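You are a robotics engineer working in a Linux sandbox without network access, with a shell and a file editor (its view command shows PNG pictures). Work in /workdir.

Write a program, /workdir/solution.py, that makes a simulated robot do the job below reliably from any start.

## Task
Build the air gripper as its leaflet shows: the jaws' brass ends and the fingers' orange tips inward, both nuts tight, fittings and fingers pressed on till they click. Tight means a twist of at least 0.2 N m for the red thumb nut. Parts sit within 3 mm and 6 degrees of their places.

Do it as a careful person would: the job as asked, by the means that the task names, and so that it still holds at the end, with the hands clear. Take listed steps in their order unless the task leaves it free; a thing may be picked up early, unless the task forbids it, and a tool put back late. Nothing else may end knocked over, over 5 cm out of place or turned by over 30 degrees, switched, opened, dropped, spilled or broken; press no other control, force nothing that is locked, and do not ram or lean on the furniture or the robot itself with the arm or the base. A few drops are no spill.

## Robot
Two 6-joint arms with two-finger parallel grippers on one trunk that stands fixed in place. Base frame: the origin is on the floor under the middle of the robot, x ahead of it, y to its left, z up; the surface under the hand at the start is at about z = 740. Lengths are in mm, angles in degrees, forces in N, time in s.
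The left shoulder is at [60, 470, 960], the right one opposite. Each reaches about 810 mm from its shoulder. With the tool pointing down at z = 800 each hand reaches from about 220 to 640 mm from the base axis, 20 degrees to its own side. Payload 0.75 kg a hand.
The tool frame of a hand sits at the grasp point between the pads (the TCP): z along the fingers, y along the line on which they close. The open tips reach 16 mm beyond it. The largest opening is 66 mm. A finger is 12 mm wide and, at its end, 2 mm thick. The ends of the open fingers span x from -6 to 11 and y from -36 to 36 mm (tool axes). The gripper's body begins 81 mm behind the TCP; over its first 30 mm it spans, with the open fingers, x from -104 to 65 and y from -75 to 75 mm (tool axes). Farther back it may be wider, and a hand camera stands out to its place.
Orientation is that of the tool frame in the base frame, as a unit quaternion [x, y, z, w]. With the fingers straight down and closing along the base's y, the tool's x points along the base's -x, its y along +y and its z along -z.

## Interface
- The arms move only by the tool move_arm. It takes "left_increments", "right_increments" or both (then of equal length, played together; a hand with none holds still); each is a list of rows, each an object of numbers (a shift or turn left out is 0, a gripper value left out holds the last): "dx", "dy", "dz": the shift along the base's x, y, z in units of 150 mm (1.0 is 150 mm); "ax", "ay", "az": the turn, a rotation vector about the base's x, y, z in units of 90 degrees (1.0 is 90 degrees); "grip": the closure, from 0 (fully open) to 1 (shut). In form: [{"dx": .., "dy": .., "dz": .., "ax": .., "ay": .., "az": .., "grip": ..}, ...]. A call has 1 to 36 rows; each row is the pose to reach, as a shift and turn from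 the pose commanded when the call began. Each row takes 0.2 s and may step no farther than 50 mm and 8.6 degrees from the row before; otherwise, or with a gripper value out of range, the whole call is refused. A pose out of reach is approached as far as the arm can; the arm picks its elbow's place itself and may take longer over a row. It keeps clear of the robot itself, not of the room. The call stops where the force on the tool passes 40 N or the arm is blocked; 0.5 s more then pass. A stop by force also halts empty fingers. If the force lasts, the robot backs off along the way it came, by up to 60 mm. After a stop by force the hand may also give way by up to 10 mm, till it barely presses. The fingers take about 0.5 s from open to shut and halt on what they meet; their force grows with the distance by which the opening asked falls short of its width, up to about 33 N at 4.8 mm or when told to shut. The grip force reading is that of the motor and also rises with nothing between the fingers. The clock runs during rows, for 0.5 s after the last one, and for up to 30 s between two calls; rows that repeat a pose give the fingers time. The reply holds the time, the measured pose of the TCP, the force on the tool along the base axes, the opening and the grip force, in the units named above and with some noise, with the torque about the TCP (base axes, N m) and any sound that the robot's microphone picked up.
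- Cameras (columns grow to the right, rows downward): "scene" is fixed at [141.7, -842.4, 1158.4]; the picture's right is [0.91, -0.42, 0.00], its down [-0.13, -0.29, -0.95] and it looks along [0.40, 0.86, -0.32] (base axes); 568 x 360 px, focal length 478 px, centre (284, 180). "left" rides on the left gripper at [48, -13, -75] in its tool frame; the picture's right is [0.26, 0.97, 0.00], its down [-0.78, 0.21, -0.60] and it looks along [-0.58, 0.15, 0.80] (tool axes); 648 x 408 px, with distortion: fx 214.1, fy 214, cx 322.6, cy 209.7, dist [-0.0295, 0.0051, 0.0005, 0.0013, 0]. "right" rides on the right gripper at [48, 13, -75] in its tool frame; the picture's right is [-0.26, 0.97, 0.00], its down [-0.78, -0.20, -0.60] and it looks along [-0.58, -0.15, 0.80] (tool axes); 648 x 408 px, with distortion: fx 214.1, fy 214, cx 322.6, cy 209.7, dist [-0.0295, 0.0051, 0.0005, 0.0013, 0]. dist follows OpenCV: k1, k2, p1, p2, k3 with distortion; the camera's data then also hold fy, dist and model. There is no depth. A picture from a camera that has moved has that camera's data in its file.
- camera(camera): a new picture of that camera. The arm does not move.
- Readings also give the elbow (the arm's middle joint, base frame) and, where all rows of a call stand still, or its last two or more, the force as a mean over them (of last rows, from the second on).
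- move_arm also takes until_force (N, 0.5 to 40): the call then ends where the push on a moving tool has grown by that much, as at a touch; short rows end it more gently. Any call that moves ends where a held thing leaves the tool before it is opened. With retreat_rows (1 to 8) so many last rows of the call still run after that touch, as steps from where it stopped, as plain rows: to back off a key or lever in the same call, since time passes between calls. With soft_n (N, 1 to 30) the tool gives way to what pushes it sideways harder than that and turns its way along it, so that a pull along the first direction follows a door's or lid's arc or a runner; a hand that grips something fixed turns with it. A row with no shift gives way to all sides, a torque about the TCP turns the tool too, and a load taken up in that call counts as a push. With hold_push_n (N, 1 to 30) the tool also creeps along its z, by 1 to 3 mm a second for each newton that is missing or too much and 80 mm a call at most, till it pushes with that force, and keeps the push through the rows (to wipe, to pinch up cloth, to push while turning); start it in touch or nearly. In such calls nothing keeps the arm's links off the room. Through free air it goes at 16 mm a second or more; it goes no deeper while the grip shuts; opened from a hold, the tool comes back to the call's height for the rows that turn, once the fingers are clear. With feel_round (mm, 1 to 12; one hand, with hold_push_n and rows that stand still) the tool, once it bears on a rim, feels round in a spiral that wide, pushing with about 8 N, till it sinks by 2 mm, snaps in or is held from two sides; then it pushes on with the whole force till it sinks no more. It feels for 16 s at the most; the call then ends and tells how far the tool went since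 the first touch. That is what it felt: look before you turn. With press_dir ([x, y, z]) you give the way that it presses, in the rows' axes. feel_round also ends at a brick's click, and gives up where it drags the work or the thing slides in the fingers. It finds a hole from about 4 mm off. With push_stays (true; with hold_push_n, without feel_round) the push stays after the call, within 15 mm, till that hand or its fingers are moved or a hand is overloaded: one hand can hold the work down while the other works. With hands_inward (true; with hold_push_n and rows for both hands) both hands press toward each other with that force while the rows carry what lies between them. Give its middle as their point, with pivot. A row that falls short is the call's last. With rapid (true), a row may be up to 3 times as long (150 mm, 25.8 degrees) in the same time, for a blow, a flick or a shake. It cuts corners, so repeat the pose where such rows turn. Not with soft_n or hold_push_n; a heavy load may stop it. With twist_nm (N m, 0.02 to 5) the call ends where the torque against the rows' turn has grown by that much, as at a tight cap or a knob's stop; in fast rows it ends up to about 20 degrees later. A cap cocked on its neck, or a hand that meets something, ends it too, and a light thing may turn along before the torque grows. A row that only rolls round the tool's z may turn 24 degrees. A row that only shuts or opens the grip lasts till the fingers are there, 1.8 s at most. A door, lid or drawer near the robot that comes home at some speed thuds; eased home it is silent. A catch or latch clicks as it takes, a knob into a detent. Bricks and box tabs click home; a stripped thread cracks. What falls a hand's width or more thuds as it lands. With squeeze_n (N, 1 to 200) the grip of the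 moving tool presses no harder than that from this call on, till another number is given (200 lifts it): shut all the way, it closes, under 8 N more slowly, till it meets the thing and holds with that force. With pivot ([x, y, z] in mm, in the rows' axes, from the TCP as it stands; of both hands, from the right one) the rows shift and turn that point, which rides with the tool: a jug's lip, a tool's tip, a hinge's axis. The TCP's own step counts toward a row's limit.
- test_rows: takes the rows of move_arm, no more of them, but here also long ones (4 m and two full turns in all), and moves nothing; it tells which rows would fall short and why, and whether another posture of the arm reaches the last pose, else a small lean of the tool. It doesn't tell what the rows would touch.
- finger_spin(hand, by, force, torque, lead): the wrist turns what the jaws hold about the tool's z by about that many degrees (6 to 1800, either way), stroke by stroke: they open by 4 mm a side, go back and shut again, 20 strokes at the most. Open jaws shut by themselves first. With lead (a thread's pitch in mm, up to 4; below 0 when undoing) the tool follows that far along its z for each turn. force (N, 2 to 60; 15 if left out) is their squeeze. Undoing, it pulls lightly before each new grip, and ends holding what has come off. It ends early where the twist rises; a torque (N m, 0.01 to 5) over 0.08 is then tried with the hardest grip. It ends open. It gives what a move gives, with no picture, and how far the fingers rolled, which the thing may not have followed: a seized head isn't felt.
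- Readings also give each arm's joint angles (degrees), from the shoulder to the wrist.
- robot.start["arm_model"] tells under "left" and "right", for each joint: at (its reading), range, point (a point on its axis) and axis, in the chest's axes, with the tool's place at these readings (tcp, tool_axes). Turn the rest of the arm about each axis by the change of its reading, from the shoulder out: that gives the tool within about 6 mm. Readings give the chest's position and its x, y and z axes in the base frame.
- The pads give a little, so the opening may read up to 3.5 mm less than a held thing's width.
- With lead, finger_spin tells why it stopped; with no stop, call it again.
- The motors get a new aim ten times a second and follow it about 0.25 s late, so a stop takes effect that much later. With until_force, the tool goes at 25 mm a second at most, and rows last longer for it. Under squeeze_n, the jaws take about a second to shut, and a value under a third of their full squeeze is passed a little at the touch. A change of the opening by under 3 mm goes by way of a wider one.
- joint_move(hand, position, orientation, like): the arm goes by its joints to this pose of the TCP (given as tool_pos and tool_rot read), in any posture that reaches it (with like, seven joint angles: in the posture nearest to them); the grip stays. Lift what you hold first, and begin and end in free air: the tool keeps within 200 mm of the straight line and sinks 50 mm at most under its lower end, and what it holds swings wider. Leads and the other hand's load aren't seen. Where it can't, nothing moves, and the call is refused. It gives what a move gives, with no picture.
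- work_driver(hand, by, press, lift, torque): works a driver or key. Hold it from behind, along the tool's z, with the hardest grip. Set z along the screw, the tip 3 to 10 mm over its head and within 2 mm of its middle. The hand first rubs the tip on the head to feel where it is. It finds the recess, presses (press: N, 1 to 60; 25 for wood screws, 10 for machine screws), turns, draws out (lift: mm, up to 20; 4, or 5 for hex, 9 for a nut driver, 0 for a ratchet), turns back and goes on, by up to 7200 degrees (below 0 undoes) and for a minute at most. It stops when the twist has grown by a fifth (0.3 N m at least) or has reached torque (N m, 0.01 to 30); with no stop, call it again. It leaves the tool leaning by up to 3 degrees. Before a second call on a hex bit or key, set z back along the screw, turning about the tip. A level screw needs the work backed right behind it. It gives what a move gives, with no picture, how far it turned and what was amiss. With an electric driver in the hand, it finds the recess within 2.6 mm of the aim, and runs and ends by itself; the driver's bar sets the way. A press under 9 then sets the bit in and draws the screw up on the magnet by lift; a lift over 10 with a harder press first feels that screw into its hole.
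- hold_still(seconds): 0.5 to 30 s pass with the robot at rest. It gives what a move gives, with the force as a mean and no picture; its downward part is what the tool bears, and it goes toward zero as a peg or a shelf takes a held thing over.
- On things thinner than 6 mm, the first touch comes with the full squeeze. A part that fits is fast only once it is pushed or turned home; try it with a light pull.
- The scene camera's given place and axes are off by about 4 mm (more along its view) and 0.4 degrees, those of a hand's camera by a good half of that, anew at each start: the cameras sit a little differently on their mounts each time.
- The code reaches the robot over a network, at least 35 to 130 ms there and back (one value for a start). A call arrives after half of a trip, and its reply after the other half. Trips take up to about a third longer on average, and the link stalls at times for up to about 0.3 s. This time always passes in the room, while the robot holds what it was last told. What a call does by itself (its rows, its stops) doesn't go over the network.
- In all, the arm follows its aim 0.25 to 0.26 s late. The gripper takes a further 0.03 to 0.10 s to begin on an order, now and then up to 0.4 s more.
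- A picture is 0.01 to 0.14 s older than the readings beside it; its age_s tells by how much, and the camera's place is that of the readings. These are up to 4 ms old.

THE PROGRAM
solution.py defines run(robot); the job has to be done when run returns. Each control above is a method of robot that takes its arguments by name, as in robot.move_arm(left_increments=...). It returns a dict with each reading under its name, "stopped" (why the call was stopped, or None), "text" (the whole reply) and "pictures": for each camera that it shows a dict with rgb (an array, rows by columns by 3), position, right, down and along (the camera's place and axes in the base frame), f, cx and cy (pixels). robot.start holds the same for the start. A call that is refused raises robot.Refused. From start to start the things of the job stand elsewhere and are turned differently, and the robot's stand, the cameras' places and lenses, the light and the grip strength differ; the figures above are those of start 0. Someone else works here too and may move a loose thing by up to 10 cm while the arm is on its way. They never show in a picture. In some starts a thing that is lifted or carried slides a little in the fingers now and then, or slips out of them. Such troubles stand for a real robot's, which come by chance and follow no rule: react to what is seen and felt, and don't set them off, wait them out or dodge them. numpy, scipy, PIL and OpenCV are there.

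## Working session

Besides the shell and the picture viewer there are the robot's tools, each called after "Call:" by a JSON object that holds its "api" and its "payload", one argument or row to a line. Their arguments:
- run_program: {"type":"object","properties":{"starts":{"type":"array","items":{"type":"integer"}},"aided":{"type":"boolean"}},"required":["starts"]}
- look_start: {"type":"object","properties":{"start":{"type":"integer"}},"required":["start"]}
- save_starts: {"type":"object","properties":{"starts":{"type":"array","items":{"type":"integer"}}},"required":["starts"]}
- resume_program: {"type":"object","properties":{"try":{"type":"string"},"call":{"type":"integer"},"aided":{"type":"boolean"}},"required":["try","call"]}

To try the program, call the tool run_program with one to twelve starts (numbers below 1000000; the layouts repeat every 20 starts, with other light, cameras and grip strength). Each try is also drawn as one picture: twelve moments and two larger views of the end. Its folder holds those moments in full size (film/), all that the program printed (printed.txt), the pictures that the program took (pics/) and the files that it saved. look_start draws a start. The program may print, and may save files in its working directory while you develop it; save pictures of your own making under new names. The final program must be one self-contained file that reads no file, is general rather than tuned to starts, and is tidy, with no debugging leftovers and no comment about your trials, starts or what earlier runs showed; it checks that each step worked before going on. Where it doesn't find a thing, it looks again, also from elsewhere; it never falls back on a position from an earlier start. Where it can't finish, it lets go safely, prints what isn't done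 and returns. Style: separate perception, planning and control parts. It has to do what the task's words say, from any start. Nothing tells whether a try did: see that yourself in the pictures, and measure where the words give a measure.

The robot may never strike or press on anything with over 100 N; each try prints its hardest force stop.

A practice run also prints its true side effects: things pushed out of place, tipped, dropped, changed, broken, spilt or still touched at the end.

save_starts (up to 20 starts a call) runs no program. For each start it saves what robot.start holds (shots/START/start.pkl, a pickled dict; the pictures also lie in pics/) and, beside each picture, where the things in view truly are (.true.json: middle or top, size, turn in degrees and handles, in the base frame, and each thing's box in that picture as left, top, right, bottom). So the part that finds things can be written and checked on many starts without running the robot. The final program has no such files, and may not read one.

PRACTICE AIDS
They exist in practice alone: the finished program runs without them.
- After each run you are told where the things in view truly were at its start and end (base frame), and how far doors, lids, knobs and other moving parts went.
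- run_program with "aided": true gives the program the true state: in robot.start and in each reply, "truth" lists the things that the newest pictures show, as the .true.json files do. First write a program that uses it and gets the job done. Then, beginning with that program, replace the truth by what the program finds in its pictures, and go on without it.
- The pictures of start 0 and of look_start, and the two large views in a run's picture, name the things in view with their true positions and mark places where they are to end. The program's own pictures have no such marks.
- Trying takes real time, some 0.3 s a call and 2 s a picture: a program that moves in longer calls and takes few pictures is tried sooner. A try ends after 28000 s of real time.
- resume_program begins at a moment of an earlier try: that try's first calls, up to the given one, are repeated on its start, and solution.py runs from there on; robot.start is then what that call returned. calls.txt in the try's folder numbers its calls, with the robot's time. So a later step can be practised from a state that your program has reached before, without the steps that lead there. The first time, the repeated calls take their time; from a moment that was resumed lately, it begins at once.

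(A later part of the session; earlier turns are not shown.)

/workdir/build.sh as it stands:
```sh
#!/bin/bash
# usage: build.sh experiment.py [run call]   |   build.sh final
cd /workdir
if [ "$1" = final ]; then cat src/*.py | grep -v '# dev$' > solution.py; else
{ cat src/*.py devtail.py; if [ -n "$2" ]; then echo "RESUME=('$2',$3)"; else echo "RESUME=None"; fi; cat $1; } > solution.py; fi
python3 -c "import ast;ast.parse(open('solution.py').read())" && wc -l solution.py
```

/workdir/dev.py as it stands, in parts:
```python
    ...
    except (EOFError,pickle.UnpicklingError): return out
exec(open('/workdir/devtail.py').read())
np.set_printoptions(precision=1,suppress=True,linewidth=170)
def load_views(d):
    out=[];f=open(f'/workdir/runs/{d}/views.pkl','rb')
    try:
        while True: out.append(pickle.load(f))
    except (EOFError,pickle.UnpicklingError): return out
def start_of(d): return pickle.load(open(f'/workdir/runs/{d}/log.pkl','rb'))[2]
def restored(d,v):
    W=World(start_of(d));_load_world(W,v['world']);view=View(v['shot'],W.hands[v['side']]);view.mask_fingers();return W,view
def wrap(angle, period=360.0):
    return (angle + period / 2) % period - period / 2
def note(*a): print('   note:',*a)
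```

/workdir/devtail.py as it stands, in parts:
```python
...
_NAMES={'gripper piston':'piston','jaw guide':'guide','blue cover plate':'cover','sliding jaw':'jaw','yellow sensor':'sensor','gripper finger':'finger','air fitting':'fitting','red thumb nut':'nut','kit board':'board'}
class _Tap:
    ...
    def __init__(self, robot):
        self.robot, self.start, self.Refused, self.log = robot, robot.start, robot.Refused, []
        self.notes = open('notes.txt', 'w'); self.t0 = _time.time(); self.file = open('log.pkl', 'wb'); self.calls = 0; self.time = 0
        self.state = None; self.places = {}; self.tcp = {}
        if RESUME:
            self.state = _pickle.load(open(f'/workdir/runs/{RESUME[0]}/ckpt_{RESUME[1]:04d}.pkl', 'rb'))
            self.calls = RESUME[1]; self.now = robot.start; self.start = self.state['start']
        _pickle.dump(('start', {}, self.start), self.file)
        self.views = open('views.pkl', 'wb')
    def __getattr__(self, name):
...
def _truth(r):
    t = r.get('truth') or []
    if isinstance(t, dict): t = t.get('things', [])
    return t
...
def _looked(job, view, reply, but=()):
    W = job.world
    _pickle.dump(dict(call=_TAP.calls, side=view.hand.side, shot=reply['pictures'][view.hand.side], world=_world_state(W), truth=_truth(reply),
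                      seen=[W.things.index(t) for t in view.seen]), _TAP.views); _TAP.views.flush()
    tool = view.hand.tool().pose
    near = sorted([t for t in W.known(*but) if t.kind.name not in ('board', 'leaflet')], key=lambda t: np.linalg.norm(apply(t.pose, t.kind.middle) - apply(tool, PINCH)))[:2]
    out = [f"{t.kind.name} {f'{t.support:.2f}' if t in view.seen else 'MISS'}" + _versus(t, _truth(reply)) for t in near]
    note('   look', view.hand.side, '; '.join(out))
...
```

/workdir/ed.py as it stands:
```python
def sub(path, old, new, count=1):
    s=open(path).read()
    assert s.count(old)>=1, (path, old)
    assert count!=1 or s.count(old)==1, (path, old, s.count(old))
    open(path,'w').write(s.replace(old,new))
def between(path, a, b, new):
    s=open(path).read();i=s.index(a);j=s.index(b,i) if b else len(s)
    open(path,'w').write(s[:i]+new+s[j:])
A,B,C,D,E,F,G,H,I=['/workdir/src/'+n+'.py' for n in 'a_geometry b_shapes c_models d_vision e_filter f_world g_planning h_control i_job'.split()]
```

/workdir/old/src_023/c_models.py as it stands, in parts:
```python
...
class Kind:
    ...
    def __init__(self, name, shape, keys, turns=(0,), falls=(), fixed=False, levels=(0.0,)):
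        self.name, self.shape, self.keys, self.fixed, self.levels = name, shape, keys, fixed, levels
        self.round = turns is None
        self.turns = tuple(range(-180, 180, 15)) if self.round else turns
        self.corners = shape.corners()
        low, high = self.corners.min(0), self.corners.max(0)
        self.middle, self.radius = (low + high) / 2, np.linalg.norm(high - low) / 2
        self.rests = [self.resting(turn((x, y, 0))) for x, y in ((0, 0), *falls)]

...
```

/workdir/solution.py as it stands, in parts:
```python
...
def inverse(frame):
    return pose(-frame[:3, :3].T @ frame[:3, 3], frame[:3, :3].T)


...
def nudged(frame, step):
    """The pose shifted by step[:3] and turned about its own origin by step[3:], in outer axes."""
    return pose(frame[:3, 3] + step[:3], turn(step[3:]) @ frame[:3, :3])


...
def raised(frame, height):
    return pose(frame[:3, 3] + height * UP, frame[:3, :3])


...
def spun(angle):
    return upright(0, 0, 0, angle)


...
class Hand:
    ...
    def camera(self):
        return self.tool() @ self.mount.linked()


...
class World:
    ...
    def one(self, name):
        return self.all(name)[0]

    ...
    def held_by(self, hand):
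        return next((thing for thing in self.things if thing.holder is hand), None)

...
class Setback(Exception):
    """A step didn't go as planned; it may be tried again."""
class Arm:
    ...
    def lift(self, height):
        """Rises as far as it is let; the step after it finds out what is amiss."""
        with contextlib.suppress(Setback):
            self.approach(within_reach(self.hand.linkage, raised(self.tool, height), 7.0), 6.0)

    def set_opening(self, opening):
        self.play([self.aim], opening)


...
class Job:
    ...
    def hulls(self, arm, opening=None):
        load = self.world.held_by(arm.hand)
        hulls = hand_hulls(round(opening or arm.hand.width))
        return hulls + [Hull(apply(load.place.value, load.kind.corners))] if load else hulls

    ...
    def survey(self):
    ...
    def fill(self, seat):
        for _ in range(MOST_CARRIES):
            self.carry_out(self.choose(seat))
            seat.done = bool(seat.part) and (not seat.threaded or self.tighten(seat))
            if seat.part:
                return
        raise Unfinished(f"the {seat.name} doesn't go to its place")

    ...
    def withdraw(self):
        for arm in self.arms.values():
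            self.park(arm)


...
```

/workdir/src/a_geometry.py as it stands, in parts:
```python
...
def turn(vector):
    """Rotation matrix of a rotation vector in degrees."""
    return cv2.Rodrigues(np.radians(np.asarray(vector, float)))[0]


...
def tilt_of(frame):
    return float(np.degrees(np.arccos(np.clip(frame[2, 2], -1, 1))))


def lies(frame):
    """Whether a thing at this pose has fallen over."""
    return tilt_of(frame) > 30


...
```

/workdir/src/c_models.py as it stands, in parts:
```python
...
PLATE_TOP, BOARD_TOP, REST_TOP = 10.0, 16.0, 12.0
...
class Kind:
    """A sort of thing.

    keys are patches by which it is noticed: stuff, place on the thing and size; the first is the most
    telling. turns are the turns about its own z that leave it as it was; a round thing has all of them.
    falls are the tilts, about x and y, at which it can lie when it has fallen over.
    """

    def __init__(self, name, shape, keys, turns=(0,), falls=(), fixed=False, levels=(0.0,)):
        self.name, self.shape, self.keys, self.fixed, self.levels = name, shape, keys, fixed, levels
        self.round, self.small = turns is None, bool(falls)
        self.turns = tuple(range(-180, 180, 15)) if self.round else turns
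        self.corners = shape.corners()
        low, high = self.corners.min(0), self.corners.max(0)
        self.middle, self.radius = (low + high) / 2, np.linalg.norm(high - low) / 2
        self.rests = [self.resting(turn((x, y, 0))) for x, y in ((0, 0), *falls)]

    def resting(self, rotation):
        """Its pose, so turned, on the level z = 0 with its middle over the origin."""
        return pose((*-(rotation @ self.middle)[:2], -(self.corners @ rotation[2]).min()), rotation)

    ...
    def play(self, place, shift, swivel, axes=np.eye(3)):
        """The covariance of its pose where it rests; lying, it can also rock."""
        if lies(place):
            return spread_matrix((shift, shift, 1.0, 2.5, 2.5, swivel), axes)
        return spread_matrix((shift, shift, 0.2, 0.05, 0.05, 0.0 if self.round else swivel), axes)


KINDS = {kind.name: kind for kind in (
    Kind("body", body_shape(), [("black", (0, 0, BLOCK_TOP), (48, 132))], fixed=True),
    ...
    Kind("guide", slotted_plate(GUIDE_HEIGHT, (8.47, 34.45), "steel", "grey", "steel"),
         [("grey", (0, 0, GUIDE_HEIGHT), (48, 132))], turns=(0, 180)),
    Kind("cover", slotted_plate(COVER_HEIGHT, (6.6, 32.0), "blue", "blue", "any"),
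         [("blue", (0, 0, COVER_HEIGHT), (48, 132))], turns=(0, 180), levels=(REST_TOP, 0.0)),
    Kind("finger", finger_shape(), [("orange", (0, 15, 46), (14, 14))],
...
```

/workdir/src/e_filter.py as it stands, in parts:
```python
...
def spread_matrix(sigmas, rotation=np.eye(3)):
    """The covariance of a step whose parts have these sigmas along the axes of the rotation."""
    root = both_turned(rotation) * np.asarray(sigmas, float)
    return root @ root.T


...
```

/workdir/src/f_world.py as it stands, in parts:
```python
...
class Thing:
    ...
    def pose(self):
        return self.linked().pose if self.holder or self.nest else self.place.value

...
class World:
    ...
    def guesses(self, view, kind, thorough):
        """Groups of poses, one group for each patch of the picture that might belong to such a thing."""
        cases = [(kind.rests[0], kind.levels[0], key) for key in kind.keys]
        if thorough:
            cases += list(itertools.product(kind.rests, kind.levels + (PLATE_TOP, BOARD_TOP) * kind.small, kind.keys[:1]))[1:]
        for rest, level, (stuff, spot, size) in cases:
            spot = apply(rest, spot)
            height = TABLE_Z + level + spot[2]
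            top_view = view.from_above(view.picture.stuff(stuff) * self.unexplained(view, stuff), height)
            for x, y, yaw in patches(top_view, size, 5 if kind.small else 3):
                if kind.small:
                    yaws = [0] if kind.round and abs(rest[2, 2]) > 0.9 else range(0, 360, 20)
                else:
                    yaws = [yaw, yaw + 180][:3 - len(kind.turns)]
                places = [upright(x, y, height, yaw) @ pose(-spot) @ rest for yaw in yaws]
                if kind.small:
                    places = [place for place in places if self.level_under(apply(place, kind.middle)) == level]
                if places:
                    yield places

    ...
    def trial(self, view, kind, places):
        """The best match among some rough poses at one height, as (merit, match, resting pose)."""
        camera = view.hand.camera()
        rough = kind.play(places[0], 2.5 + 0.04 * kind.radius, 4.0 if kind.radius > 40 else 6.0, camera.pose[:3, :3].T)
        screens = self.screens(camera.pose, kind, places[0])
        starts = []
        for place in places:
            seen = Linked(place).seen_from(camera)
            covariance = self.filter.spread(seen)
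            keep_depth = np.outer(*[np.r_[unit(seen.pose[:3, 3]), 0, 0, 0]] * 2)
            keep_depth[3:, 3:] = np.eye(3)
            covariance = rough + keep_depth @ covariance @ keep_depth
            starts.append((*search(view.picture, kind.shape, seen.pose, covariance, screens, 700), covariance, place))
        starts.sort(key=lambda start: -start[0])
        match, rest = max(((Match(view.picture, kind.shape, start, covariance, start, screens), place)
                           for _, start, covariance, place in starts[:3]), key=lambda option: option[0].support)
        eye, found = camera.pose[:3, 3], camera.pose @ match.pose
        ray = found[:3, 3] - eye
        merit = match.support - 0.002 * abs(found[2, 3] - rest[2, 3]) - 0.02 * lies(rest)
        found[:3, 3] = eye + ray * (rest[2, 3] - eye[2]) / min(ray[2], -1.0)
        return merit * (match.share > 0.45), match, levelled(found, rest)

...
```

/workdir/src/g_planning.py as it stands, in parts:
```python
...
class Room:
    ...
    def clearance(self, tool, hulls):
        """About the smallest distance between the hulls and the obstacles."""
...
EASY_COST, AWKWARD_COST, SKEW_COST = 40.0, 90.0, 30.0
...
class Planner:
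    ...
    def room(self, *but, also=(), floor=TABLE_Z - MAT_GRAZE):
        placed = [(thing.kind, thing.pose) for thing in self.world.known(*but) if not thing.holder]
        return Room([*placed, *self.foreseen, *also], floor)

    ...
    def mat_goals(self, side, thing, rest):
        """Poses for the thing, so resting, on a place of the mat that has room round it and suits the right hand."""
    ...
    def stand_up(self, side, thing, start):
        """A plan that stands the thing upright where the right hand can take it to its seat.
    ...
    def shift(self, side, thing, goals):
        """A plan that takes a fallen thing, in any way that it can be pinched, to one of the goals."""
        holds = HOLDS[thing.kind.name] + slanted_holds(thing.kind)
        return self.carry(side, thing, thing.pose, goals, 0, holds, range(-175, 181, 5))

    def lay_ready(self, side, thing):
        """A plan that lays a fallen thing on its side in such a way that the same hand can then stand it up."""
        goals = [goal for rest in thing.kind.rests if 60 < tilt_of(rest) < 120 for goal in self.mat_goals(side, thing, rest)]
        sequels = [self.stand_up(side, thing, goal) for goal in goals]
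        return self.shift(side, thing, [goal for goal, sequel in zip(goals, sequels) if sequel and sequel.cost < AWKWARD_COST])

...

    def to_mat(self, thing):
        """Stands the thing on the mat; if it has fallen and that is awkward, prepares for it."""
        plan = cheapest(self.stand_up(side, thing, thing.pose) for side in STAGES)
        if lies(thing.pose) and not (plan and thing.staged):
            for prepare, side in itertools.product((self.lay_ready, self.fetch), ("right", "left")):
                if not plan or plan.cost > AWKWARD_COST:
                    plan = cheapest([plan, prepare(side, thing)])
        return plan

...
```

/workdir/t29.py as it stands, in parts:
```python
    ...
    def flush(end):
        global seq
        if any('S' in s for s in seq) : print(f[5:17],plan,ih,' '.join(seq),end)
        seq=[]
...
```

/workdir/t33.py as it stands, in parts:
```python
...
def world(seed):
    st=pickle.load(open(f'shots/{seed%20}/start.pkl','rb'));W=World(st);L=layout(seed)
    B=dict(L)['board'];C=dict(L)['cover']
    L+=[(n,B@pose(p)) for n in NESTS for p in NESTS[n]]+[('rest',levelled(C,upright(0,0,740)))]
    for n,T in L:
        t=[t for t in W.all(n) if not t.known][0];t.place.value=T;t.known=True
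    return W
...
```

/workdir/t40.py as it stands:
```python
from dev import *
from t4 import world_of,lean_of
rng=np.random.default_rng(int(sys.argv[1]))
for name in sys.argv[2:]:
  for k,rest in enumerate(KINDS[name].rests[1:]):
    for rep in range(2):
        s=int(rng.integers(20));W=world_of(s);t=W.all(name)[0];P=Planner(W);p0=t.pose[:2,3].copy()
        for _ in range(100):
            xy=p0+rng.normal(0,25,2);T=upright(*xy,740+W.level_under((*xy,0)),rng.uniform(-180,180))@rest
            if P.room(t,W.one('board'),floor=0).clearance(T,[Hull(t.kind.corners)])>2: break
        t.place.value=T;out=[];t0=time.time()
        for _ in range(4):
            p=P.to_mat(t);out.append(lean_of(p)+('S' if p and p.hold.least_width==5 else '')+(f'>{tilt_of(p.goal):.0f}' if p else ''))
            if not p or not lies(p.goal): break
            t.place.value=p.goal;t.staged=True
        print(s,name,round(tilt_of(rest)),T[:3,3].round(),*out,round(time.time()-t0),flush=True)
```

Call:
{"api": "run_program", "payload": {
  "starts": [323,324,329,333,335,339],
  "aided": true
}}

```text
start 323: the program ran to its end; ended at 1311 s after 617 calls; force stops 0; side effects: none; picture: runs/024_start323/film.png
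truly, at the start (base frame, mm): gripper piston middle [476.0, 114.0, 773.0], turned 86.0 degrees; jaw guide middle [378.0, -220.0, 748.0], turned -76.0 degrees; blue cover plate middle [538.0, -309.0, 754.0], turned -72.0 degrees; sliding jaw middle [674.0, -152.0, 755.0], turned 119.0 degrees; yellow sensor middle [361.0, 178.0, 766.0], turned 86.0 degrees; sliding jaw middle [609.0, -235.0, 755.0], turned -76.0 degrees; yellow sensor middle [420.0, 174.0, 766.0], turned 86.0 degrees; gripper finger middle [660.0, -251.0, 766.0], turned -96.0 degrees; air fitting middle [356.0, 124.0, 761.0], turned 86.0 degrees; red thumb nut middle [352.0, 69.0, 769.0], turned 86.0 degrees; gripper finger middle [677.0, -332.0, 766.0], turned 92.0 degrees; air fitting middle [416.0, 119.0, 761.0], turned 86.0 degrees; red thumb nut middle [412.0, 64.0, 769.0], turned 86.0 degrees; kit board middle [416.0, 119.0, 752.0], turned -94.0 degrees; steel shaft middle [480.0, -659.0, 760.0], turned -90.0 degrees; steel shaft middle [480.0, -627.0, 760.0], turned -90.0 degrees
truly, at the end (base frame, mm): jaw guide middle [524.0, -120.0, 806.0], turned 90.0 degrees; blue cover plate middle [525.0, -120.0, 816.0], turned 90.0 degrees; yellow sensor middle [525.0, -202.0, 788.0], turned 82.0 degrees; sliding jaw middle [524.0, -101.0, 817.0], turned 90.0 degrees; yellow sensor middle [525.0, -38.0, 788.0], turned 82.0 degrees; gripper finger middle [524.0, -137.0, 846.0], turned -90.0 degrees; air fitting middle [482.0, -95.0, 787.0], turned 52.0 degrees; red thumb nut middle [525.0, -174.0, 840.0], turned -3.0 degrees; gripper finger middle [524.0, -104.0, 846.0], turned 90.0 degrees; air fitting middle [482.0, -145.0, 787.0], turned 81.0 degrees; red thumb nut middle [525.0, -66.0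, 840.0], turned 15.0 degrees; plate rest middle [536.0, -309.0, 746.0], turned -71.0 degrees; kit board middle [418.0, 122.0, 752.0], turned -95.0 degrees; steel shaft middle [480.0, -531.0, 760.0], turned -90.0 degrees; steel shaft middle [480.0, -563.0, 760.0], turned -90.0 degrees; steel shaft middle [480.0, -595.0, 760.0], turned -90.0 degrees

start 324: the program ran to its end; ended at 900 s after 396 calls; force stops 0; side effects: none; picture: runs/024_start324/film.png
truly, at the start (base frame, mm): gripper piston middle [453.0, 67.0, 773.0], turned 128.0 degrees; jaw guide middle [348.0, -252.0, 748.0], turned -66.0 degrees; blue cover plate middle [543.0, -308.0, 754.0], turned -99.0 degrees; sliding jaw middle [613.0, -234.0, 755.0], turned 91.0 degrees; yellow sensor middle [324.0, 36.0, 766.0], turned 128.0 degrees; sliding jaw middle [619.0, -288.0, 755.0], turned -112.0 degrees; yellow sensor middle [372.0, 73.0, 766.0], turned 128.0 degrees; gripper finger middle [666.0, -157.0, 766.0], turned -105.0 degrees; air fitting middle [358.0, -7.0, 761.0], turned 128.0 degrees; red thumb nut middle [392.0, -50.0, 769.0], turned 128.0 degrees; gripper finger middle [619.0, -392.0, 766.0], turned 117.0 degrees; air fitting middle [406.0, 30.0, 761.0], turned 128.0 degrees; red thumb nut middle [439.0, -13.0, 769.0], turned 128.0 degrees; kit board middle [406.0, 30.0, 752.0], turned -52.0 degrees; plate rest middle [543.0, -308.0, 746.0], turned -99.0 degrees; steel shaft middle [480.0, -531.0, 760.0], turned -90.0 degrees
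truly, at the end (base frame, mm): gripper piston middle [525.0, -120.0, 795.0], turned -121.0 degrees; jaw guide middle [433.0, -148.0, 785.0], turned -154.0 degrees; blue cover plate middle [543.0, -308.0, 754.0], turned -99.0 degrees; sliding jaw middle [613.0, -234.0, 755.0], turned 91.0 degrees; yellow sensor middle [525.0, -202.0, 788.0], turned 145.0 degrees; sliding jaw middle [619.0, -288.0, 755.0], turned -112.0 degrees; yellow sensor middle [525.0, -38.0, 788.0], turned 151.0 degrees; gripper finger middle [666.0, -157.0, 766.0], turned -105.0 degrees; air fitting middle [482.0, -95.0, 787.0], turned 76.0 degrees; red thumb nut middle [391.0, -48.0, 769.0], turned 128.0 degrees; air fitting middle [482.0, -145.0, 787.0], turned -175.0 degrees; red thumb nut middle [439.0, -12.0, 769.0], turned 128.0 degrees; plate rest middle [543.0, -308.0, 746.0], turned -99.0 degrees; steel shaft middle [480.0, -531.0, 760.0], turned -90.0 degrees; steel shaft middle [480.0, -563.0, 760.0], turned -90.0 degrees; steel shaft middle [480.0, -595.0, 760.0], turned -90.0 degrees
NOT FINISHED no guide was found within reach

start 329: the program ran to its end; ended at 1620 s after 655 calls; force stops 0; side effects: none; picture: runs/024_start329/film.png
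truly, at the start (base frame, mm): gripper piston middle [569.0, 101.0, 773.0], turned 83.0 degrees; jaw guide middle [367.0, -245.0, 748.0], turned -75.0 degrees; blue cover plate middle [508.0, -365.0, 754.0], turned -78.0 degrees; sliding jaw middle [683.0, -170.0, 755.0], turned 106.0 degrees; yellow sensor middle [457.0, 171.0, 766.0], turned 83.0 degrees; sliding jaw middle [590.0, -339.0, 755.0], turned -80.0 degrees; yellow sensor middle [516.0, 163.0, 766.0], turned 83.0 degrees; gripper finger middle [619.0, -131.0, 766.0], turned -79.0 degrees; air fitting middle [450.0, 116.0, 761.0], turned 83.0 degrees; red thumb nut middle [443.0, 62.0, 769.0], turned 83.0 degrees; gripper finger middle [571.0, -268.0, 766.0], turned 95.0 degrees; air fitting middle [509.0, 109.0, 761.0], turned 83.0 degrees; red thumb nut middle [503.0, 54.0, 769.0], turned 83.0 degrees; kit board middle [509.0, 109.0, 752.0], turned -97.0 degrees
truly, at the end (base frame, mm): jaw guide middle [524.0, -120.0, 806.0], turned 90.0 degrees; blue cover plate middle [525.0, -120.0, 816.0], turned 90.0 degrees; sliding jaw middle [524.0, -141.0, 817.0], turned -90.0 degrees; yellow sensor middle [525.0, -38.0, 788.0], turned 75.0 degrees; yellow sensor middle [429.0, -299.0, 747.0], turned 145.0 degrees; gripper finger middle [524.0, -138.0, 846.0], turned -91.0 degrees; air fitting middle [482.0, -145.0, 787.0], turned -59.0 degrees; red thumb nut middle [525.0, -174.0, 840.0], turned 12.0 degrees; gripper finger middle [524.0, -103.0, 846.0], turned 90.0 degrees; air fitting middle [482.0, -95.0, 787.0], turned 26.0 degrees; red thumb nut middle [525.0, -66.0, 840.0], turned 36.0 degrees; plate rest middle [507.0, -365.0, 746.0], turned -78.0 degrees; steel shaft middle [480.0, -531.0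, 760.0], turned -90.0 degrees; steel shaft middle [480.0, -563.0, 760.0], turned -90.0 degrees; steel shaft middle [480.0, -595.0, 760.0], turned -90.0 degrees; shaft cradle middle [480.0, -595.0, 749.0], turned -90.0 degrees
NOT FINISHED no sensor was found within reach

start 333: the program ran to its end; ended at 1683 s after 613 calls; force stops 0; side effects: none; picture: runs/024_start333/film.png
truly, at the start (base frame, mm): gripper piston middle [491.0, 95.0, 773.0], turned 105.0 degrees; jaw guide middle [387.0, -245.0, 748.0], turned -103.0 degrees; blue cover plate middle [536.0, -352.0, 754.0], turned -92.0 degrees; sliding jaw middle [609.0, -263.0, 755.0], turned 86.0 degrees; yellow sensor middle [361.0, 118.0, 766.0], turned 105.0 degrees; sliding jaw middle [620.0, -367.0, 755.0], turned -99.0 degrees; yellow sensor middle [419.0, 133.0, 766.0], turned 105.0 degrees; gripper finger middle [630.0, -186.0, 766.0], turned -93.0 degrees; air fitting middle [375.0, 64.0, 761.0], turned 105.0 degrees; red thumb nut middle [389.0, 11.0, 769.0], turned 105.0 degrees; gripper finger middle [650.0, -257.0, 766.0], turned 117.0 degrees; air fitting middle [433.0, 79.0, 761.0], turned 105.0 degrees; red thumb nut middle [447.0, 26.0, 769.0], turned 105.0 degrees; kit board middle [433.0, 79.0, 752.0], turned -75.0 degrees; plate rest middle [536.0, -352.0, 746.0], turned -92.0 degrees; steel shaft middle [480.0, -531.0, 760.0], turned -90.0 degrees
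truly, at the end (base frame, mm): jaw guide middle [525.0, -120.0, 806.0], turned -90.0 degrees; blue cover plate middle [525.0, -120.0, 816.0], turned -90.0 degrees; yellow sensor middle [525.0, -202.0, 788.0], turned -134.0 degrees; sliding jaw middle [525.0, -101.0, 817.0], turned 89.0 degrees; gripper finger middle [525.0, -138.0, 846.0], turned -90.0 degrees; air fitting middle [482.0, -145.0, 787.0], turned -51.0 degrees; red thumb nut middle [525.0, -66.0, 840.0], turned -55.0 degrees; gripper finger middle [525.0, -104.0, 846.0], turned 89.0 degrees; air fitting middle [482.0, -95.0, 787.0], turned 93.0 degrees; red thumb nut middle [525.0, -174.0, 840.0], turned -106.0 degrees; plate rest middle [536.0, -352.0, 746.0], turned -92.0 degrees; steel shaft middle [480.0, -531.0, 760.0], turned -90.0 degrees; steel shaft middle [480.0, -563.0, 760.0], turned -90.0 degrees; kit board middle [433.0, 78.0, 752.0], turned -75.0 degrees; steel shaft middle [480.0, -595.0, 760.0], turned -90.0 degrees; shaft cradle middle [480.0, -595.0, 749.0], turned -90.0 degrees

start 335: the program ran to its end; ended at 1604 s after 639 calls; force stops 0; side effects: none; picture: runs/024_start335/film.png
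truly, at the start (base frame, mm): gripper piston middle [485.0, 120.0, 773.0], turned 92.0 degrees; jaw guide middle [424.0, -345.0, 748.0], turned -84.0 degrees; blue cover plate middle [526.0, -351.0, 754.0], turned -93.0 degrees; sliding jaw middle [609.0, -257.0, 755.0], turned 133.0 degrees; yellow sensor middle [363.0, 171.0, 766.0], turned 92.0 degrees; sliding jaw middle [634.0, -372.0, 755.0], turned -51.0 degrees; yellow sensor middle [423.0, 173.0, 766.0], turned 92.0 degrees; gripper finger middle [628.0, -175.0, 766.0], turned -91.0 degrees; air fitting middle [365.0, 116.0, 761.0], turned 92.0 degrees; red thumb nut middle [366.0, 61.0, 769.0], turned 92.0 degrees; gripper finger middle [586.0, -413.0, 766.0], turned 85.0 degrees; air fitting middle [425.0, 118.0, 761.0], turned 92.0 degrees; red thumb nut middle [426.0, 63.0, 769.0], turned 92.0 degrees; kit board middle [425.0, 118.0, 752.0], turned -88.0 degrees
truly, at the end (base frame, mm): jaw guide middle [524.0, -120.0, 806.0], turned -90.0 degrees; blue cover plate middle [524.0, -120.0, 816.0], turned 90.0 degrees; yellow sensor middle [525.0, -38.0, 788.0], turned 74.0 degrees; yellow sensor middle [525.0, -202.0, 788.0], turned 151.0 degrees; gripper finger middle [525.0, -138.0, 846.0], turned -90.0 degrees; air fitting middle [482.0, -145.0, 787.0], turned -108.0 degrees; red thumb nut middle [525.0, -66.0, 840.0], turned -48.0 degrees; gripper finger middle [524.0, -104.0, 846.0], turned 89.0 degrees; air fitting middle [482.0, -95.0, 787.0], turned 16.0 degrees; red thumb nut middle [525.0, -174.0, 840.0], turned 28.0 degrees; plate rest middle [526.0, -351.0, 746.0], turned -93.0 degrees; steel shaft middle [480.0, -531.0, 760.0], turned -90.0 degrees; kit board middle [424.0, 118.0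, 752.0], turned -89.0 degrees; steel shaft middle [480.0, -563.0, 760.0], turned -90.0 degrees; steel shaft middle [480.0, -595.0, 760.0], turned -90.0 degrees; shaft cradle middle [480.0, -595.0, 749.0], turned -90.0 degrees

start 339: the program ran to its end; ended at 1283 s after 599 calls; force stops 0; side effects: none; picture: runs/024_start339/film.png
truly, at the start (base frame, mm): gripper piston middle [488.0, 95.0, 773.0], turned 67.0 degrees; jaw guide middle [317.0, -199.0, 748.0], turned -48.0 degrees; blue cover plate middle [492.0, -370.0, 754.0], turned -88.0 degrees; sliding jaw middle [531.0, -243.0, 755.0], turned 80.0 degrees; yellow sensor middle [399.0, 193.0, 766.0], turned 67.0 degrees; sliding jaw middle [748.0, -267.0, 755.0], turned -102.0 degrees; yellow sensor middle [454.0, 169.0, 766.0], turned 67.0 degrees; gripper finger middle [570.0, -280.0, 766.0], turned -81.0 degrees; air fitting middle [377.0, 143.0, 761.0], turned 67.0 degrees; red thumb nut middle [356.0, 92.0, 769.0], turned 67.0 degrees; gripper finger middle [579.0, -376.0, 766.0], turned 105.0 degrees; air fitting middle [433.0, 119.0, 761.0], turned 67.0 degrees; red thumb nut middle [411.0, 68.0, 769.0], turned 67.0 degrees; kit board middle [433.0, 119.0, 752.0], turned -113.0 degrees; plate rest middle [492.0, -370.0, 746.0], turned -88.0 degrees
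truly, at the end (base frame, mm): jaw guide middle [525.0, -120.0, 806.0], turned -90.0 degrees; blue cover plate middle [525.0, -120.0, 816.0], turned -90.0 degrees; yellow sensor middle [525.0, -202.0, 788.0], turned 36.0 degrees; gripper finger middle [525.0, -104.0, 846.0], turned 89.0 degrees; air fitting middle [482.0, -95.0, 787.0], turned -88.0 degrees; red thumb nut middle [525.0, -174.0, 840.0], turned -15.0 degrees; gripper finger middle [525.0, -139.0, 846.0], turned -90.0 degrees; air fitting middle [482.0, -145.0, 787.0], turned 104.0 degrees; red thumb nut middle [525.0, -66.0, 840.0], turned 131.0 degrees; plate rest middle [492.0, -370.0, 746.0], turned -88.0 degrees; steel shaft middle [480.0, -531.0, 760.0], turned -90.0 degrees; kit board middle [430.0, 120.0, 752.0], turned -113.0 degrees; steel shaft middle [480.0, -563.0, 760.0], turned -90.0 degrees; steel shaft middle [480.0, -595.0, 760.0], turned -90.0 degrees; shaft cradle middle [480.0, -595.0, 749.0], turned -90.0 degrees; steel shaft middle [480.0, -627.0, 760.0], turned -90.0 degrees
```

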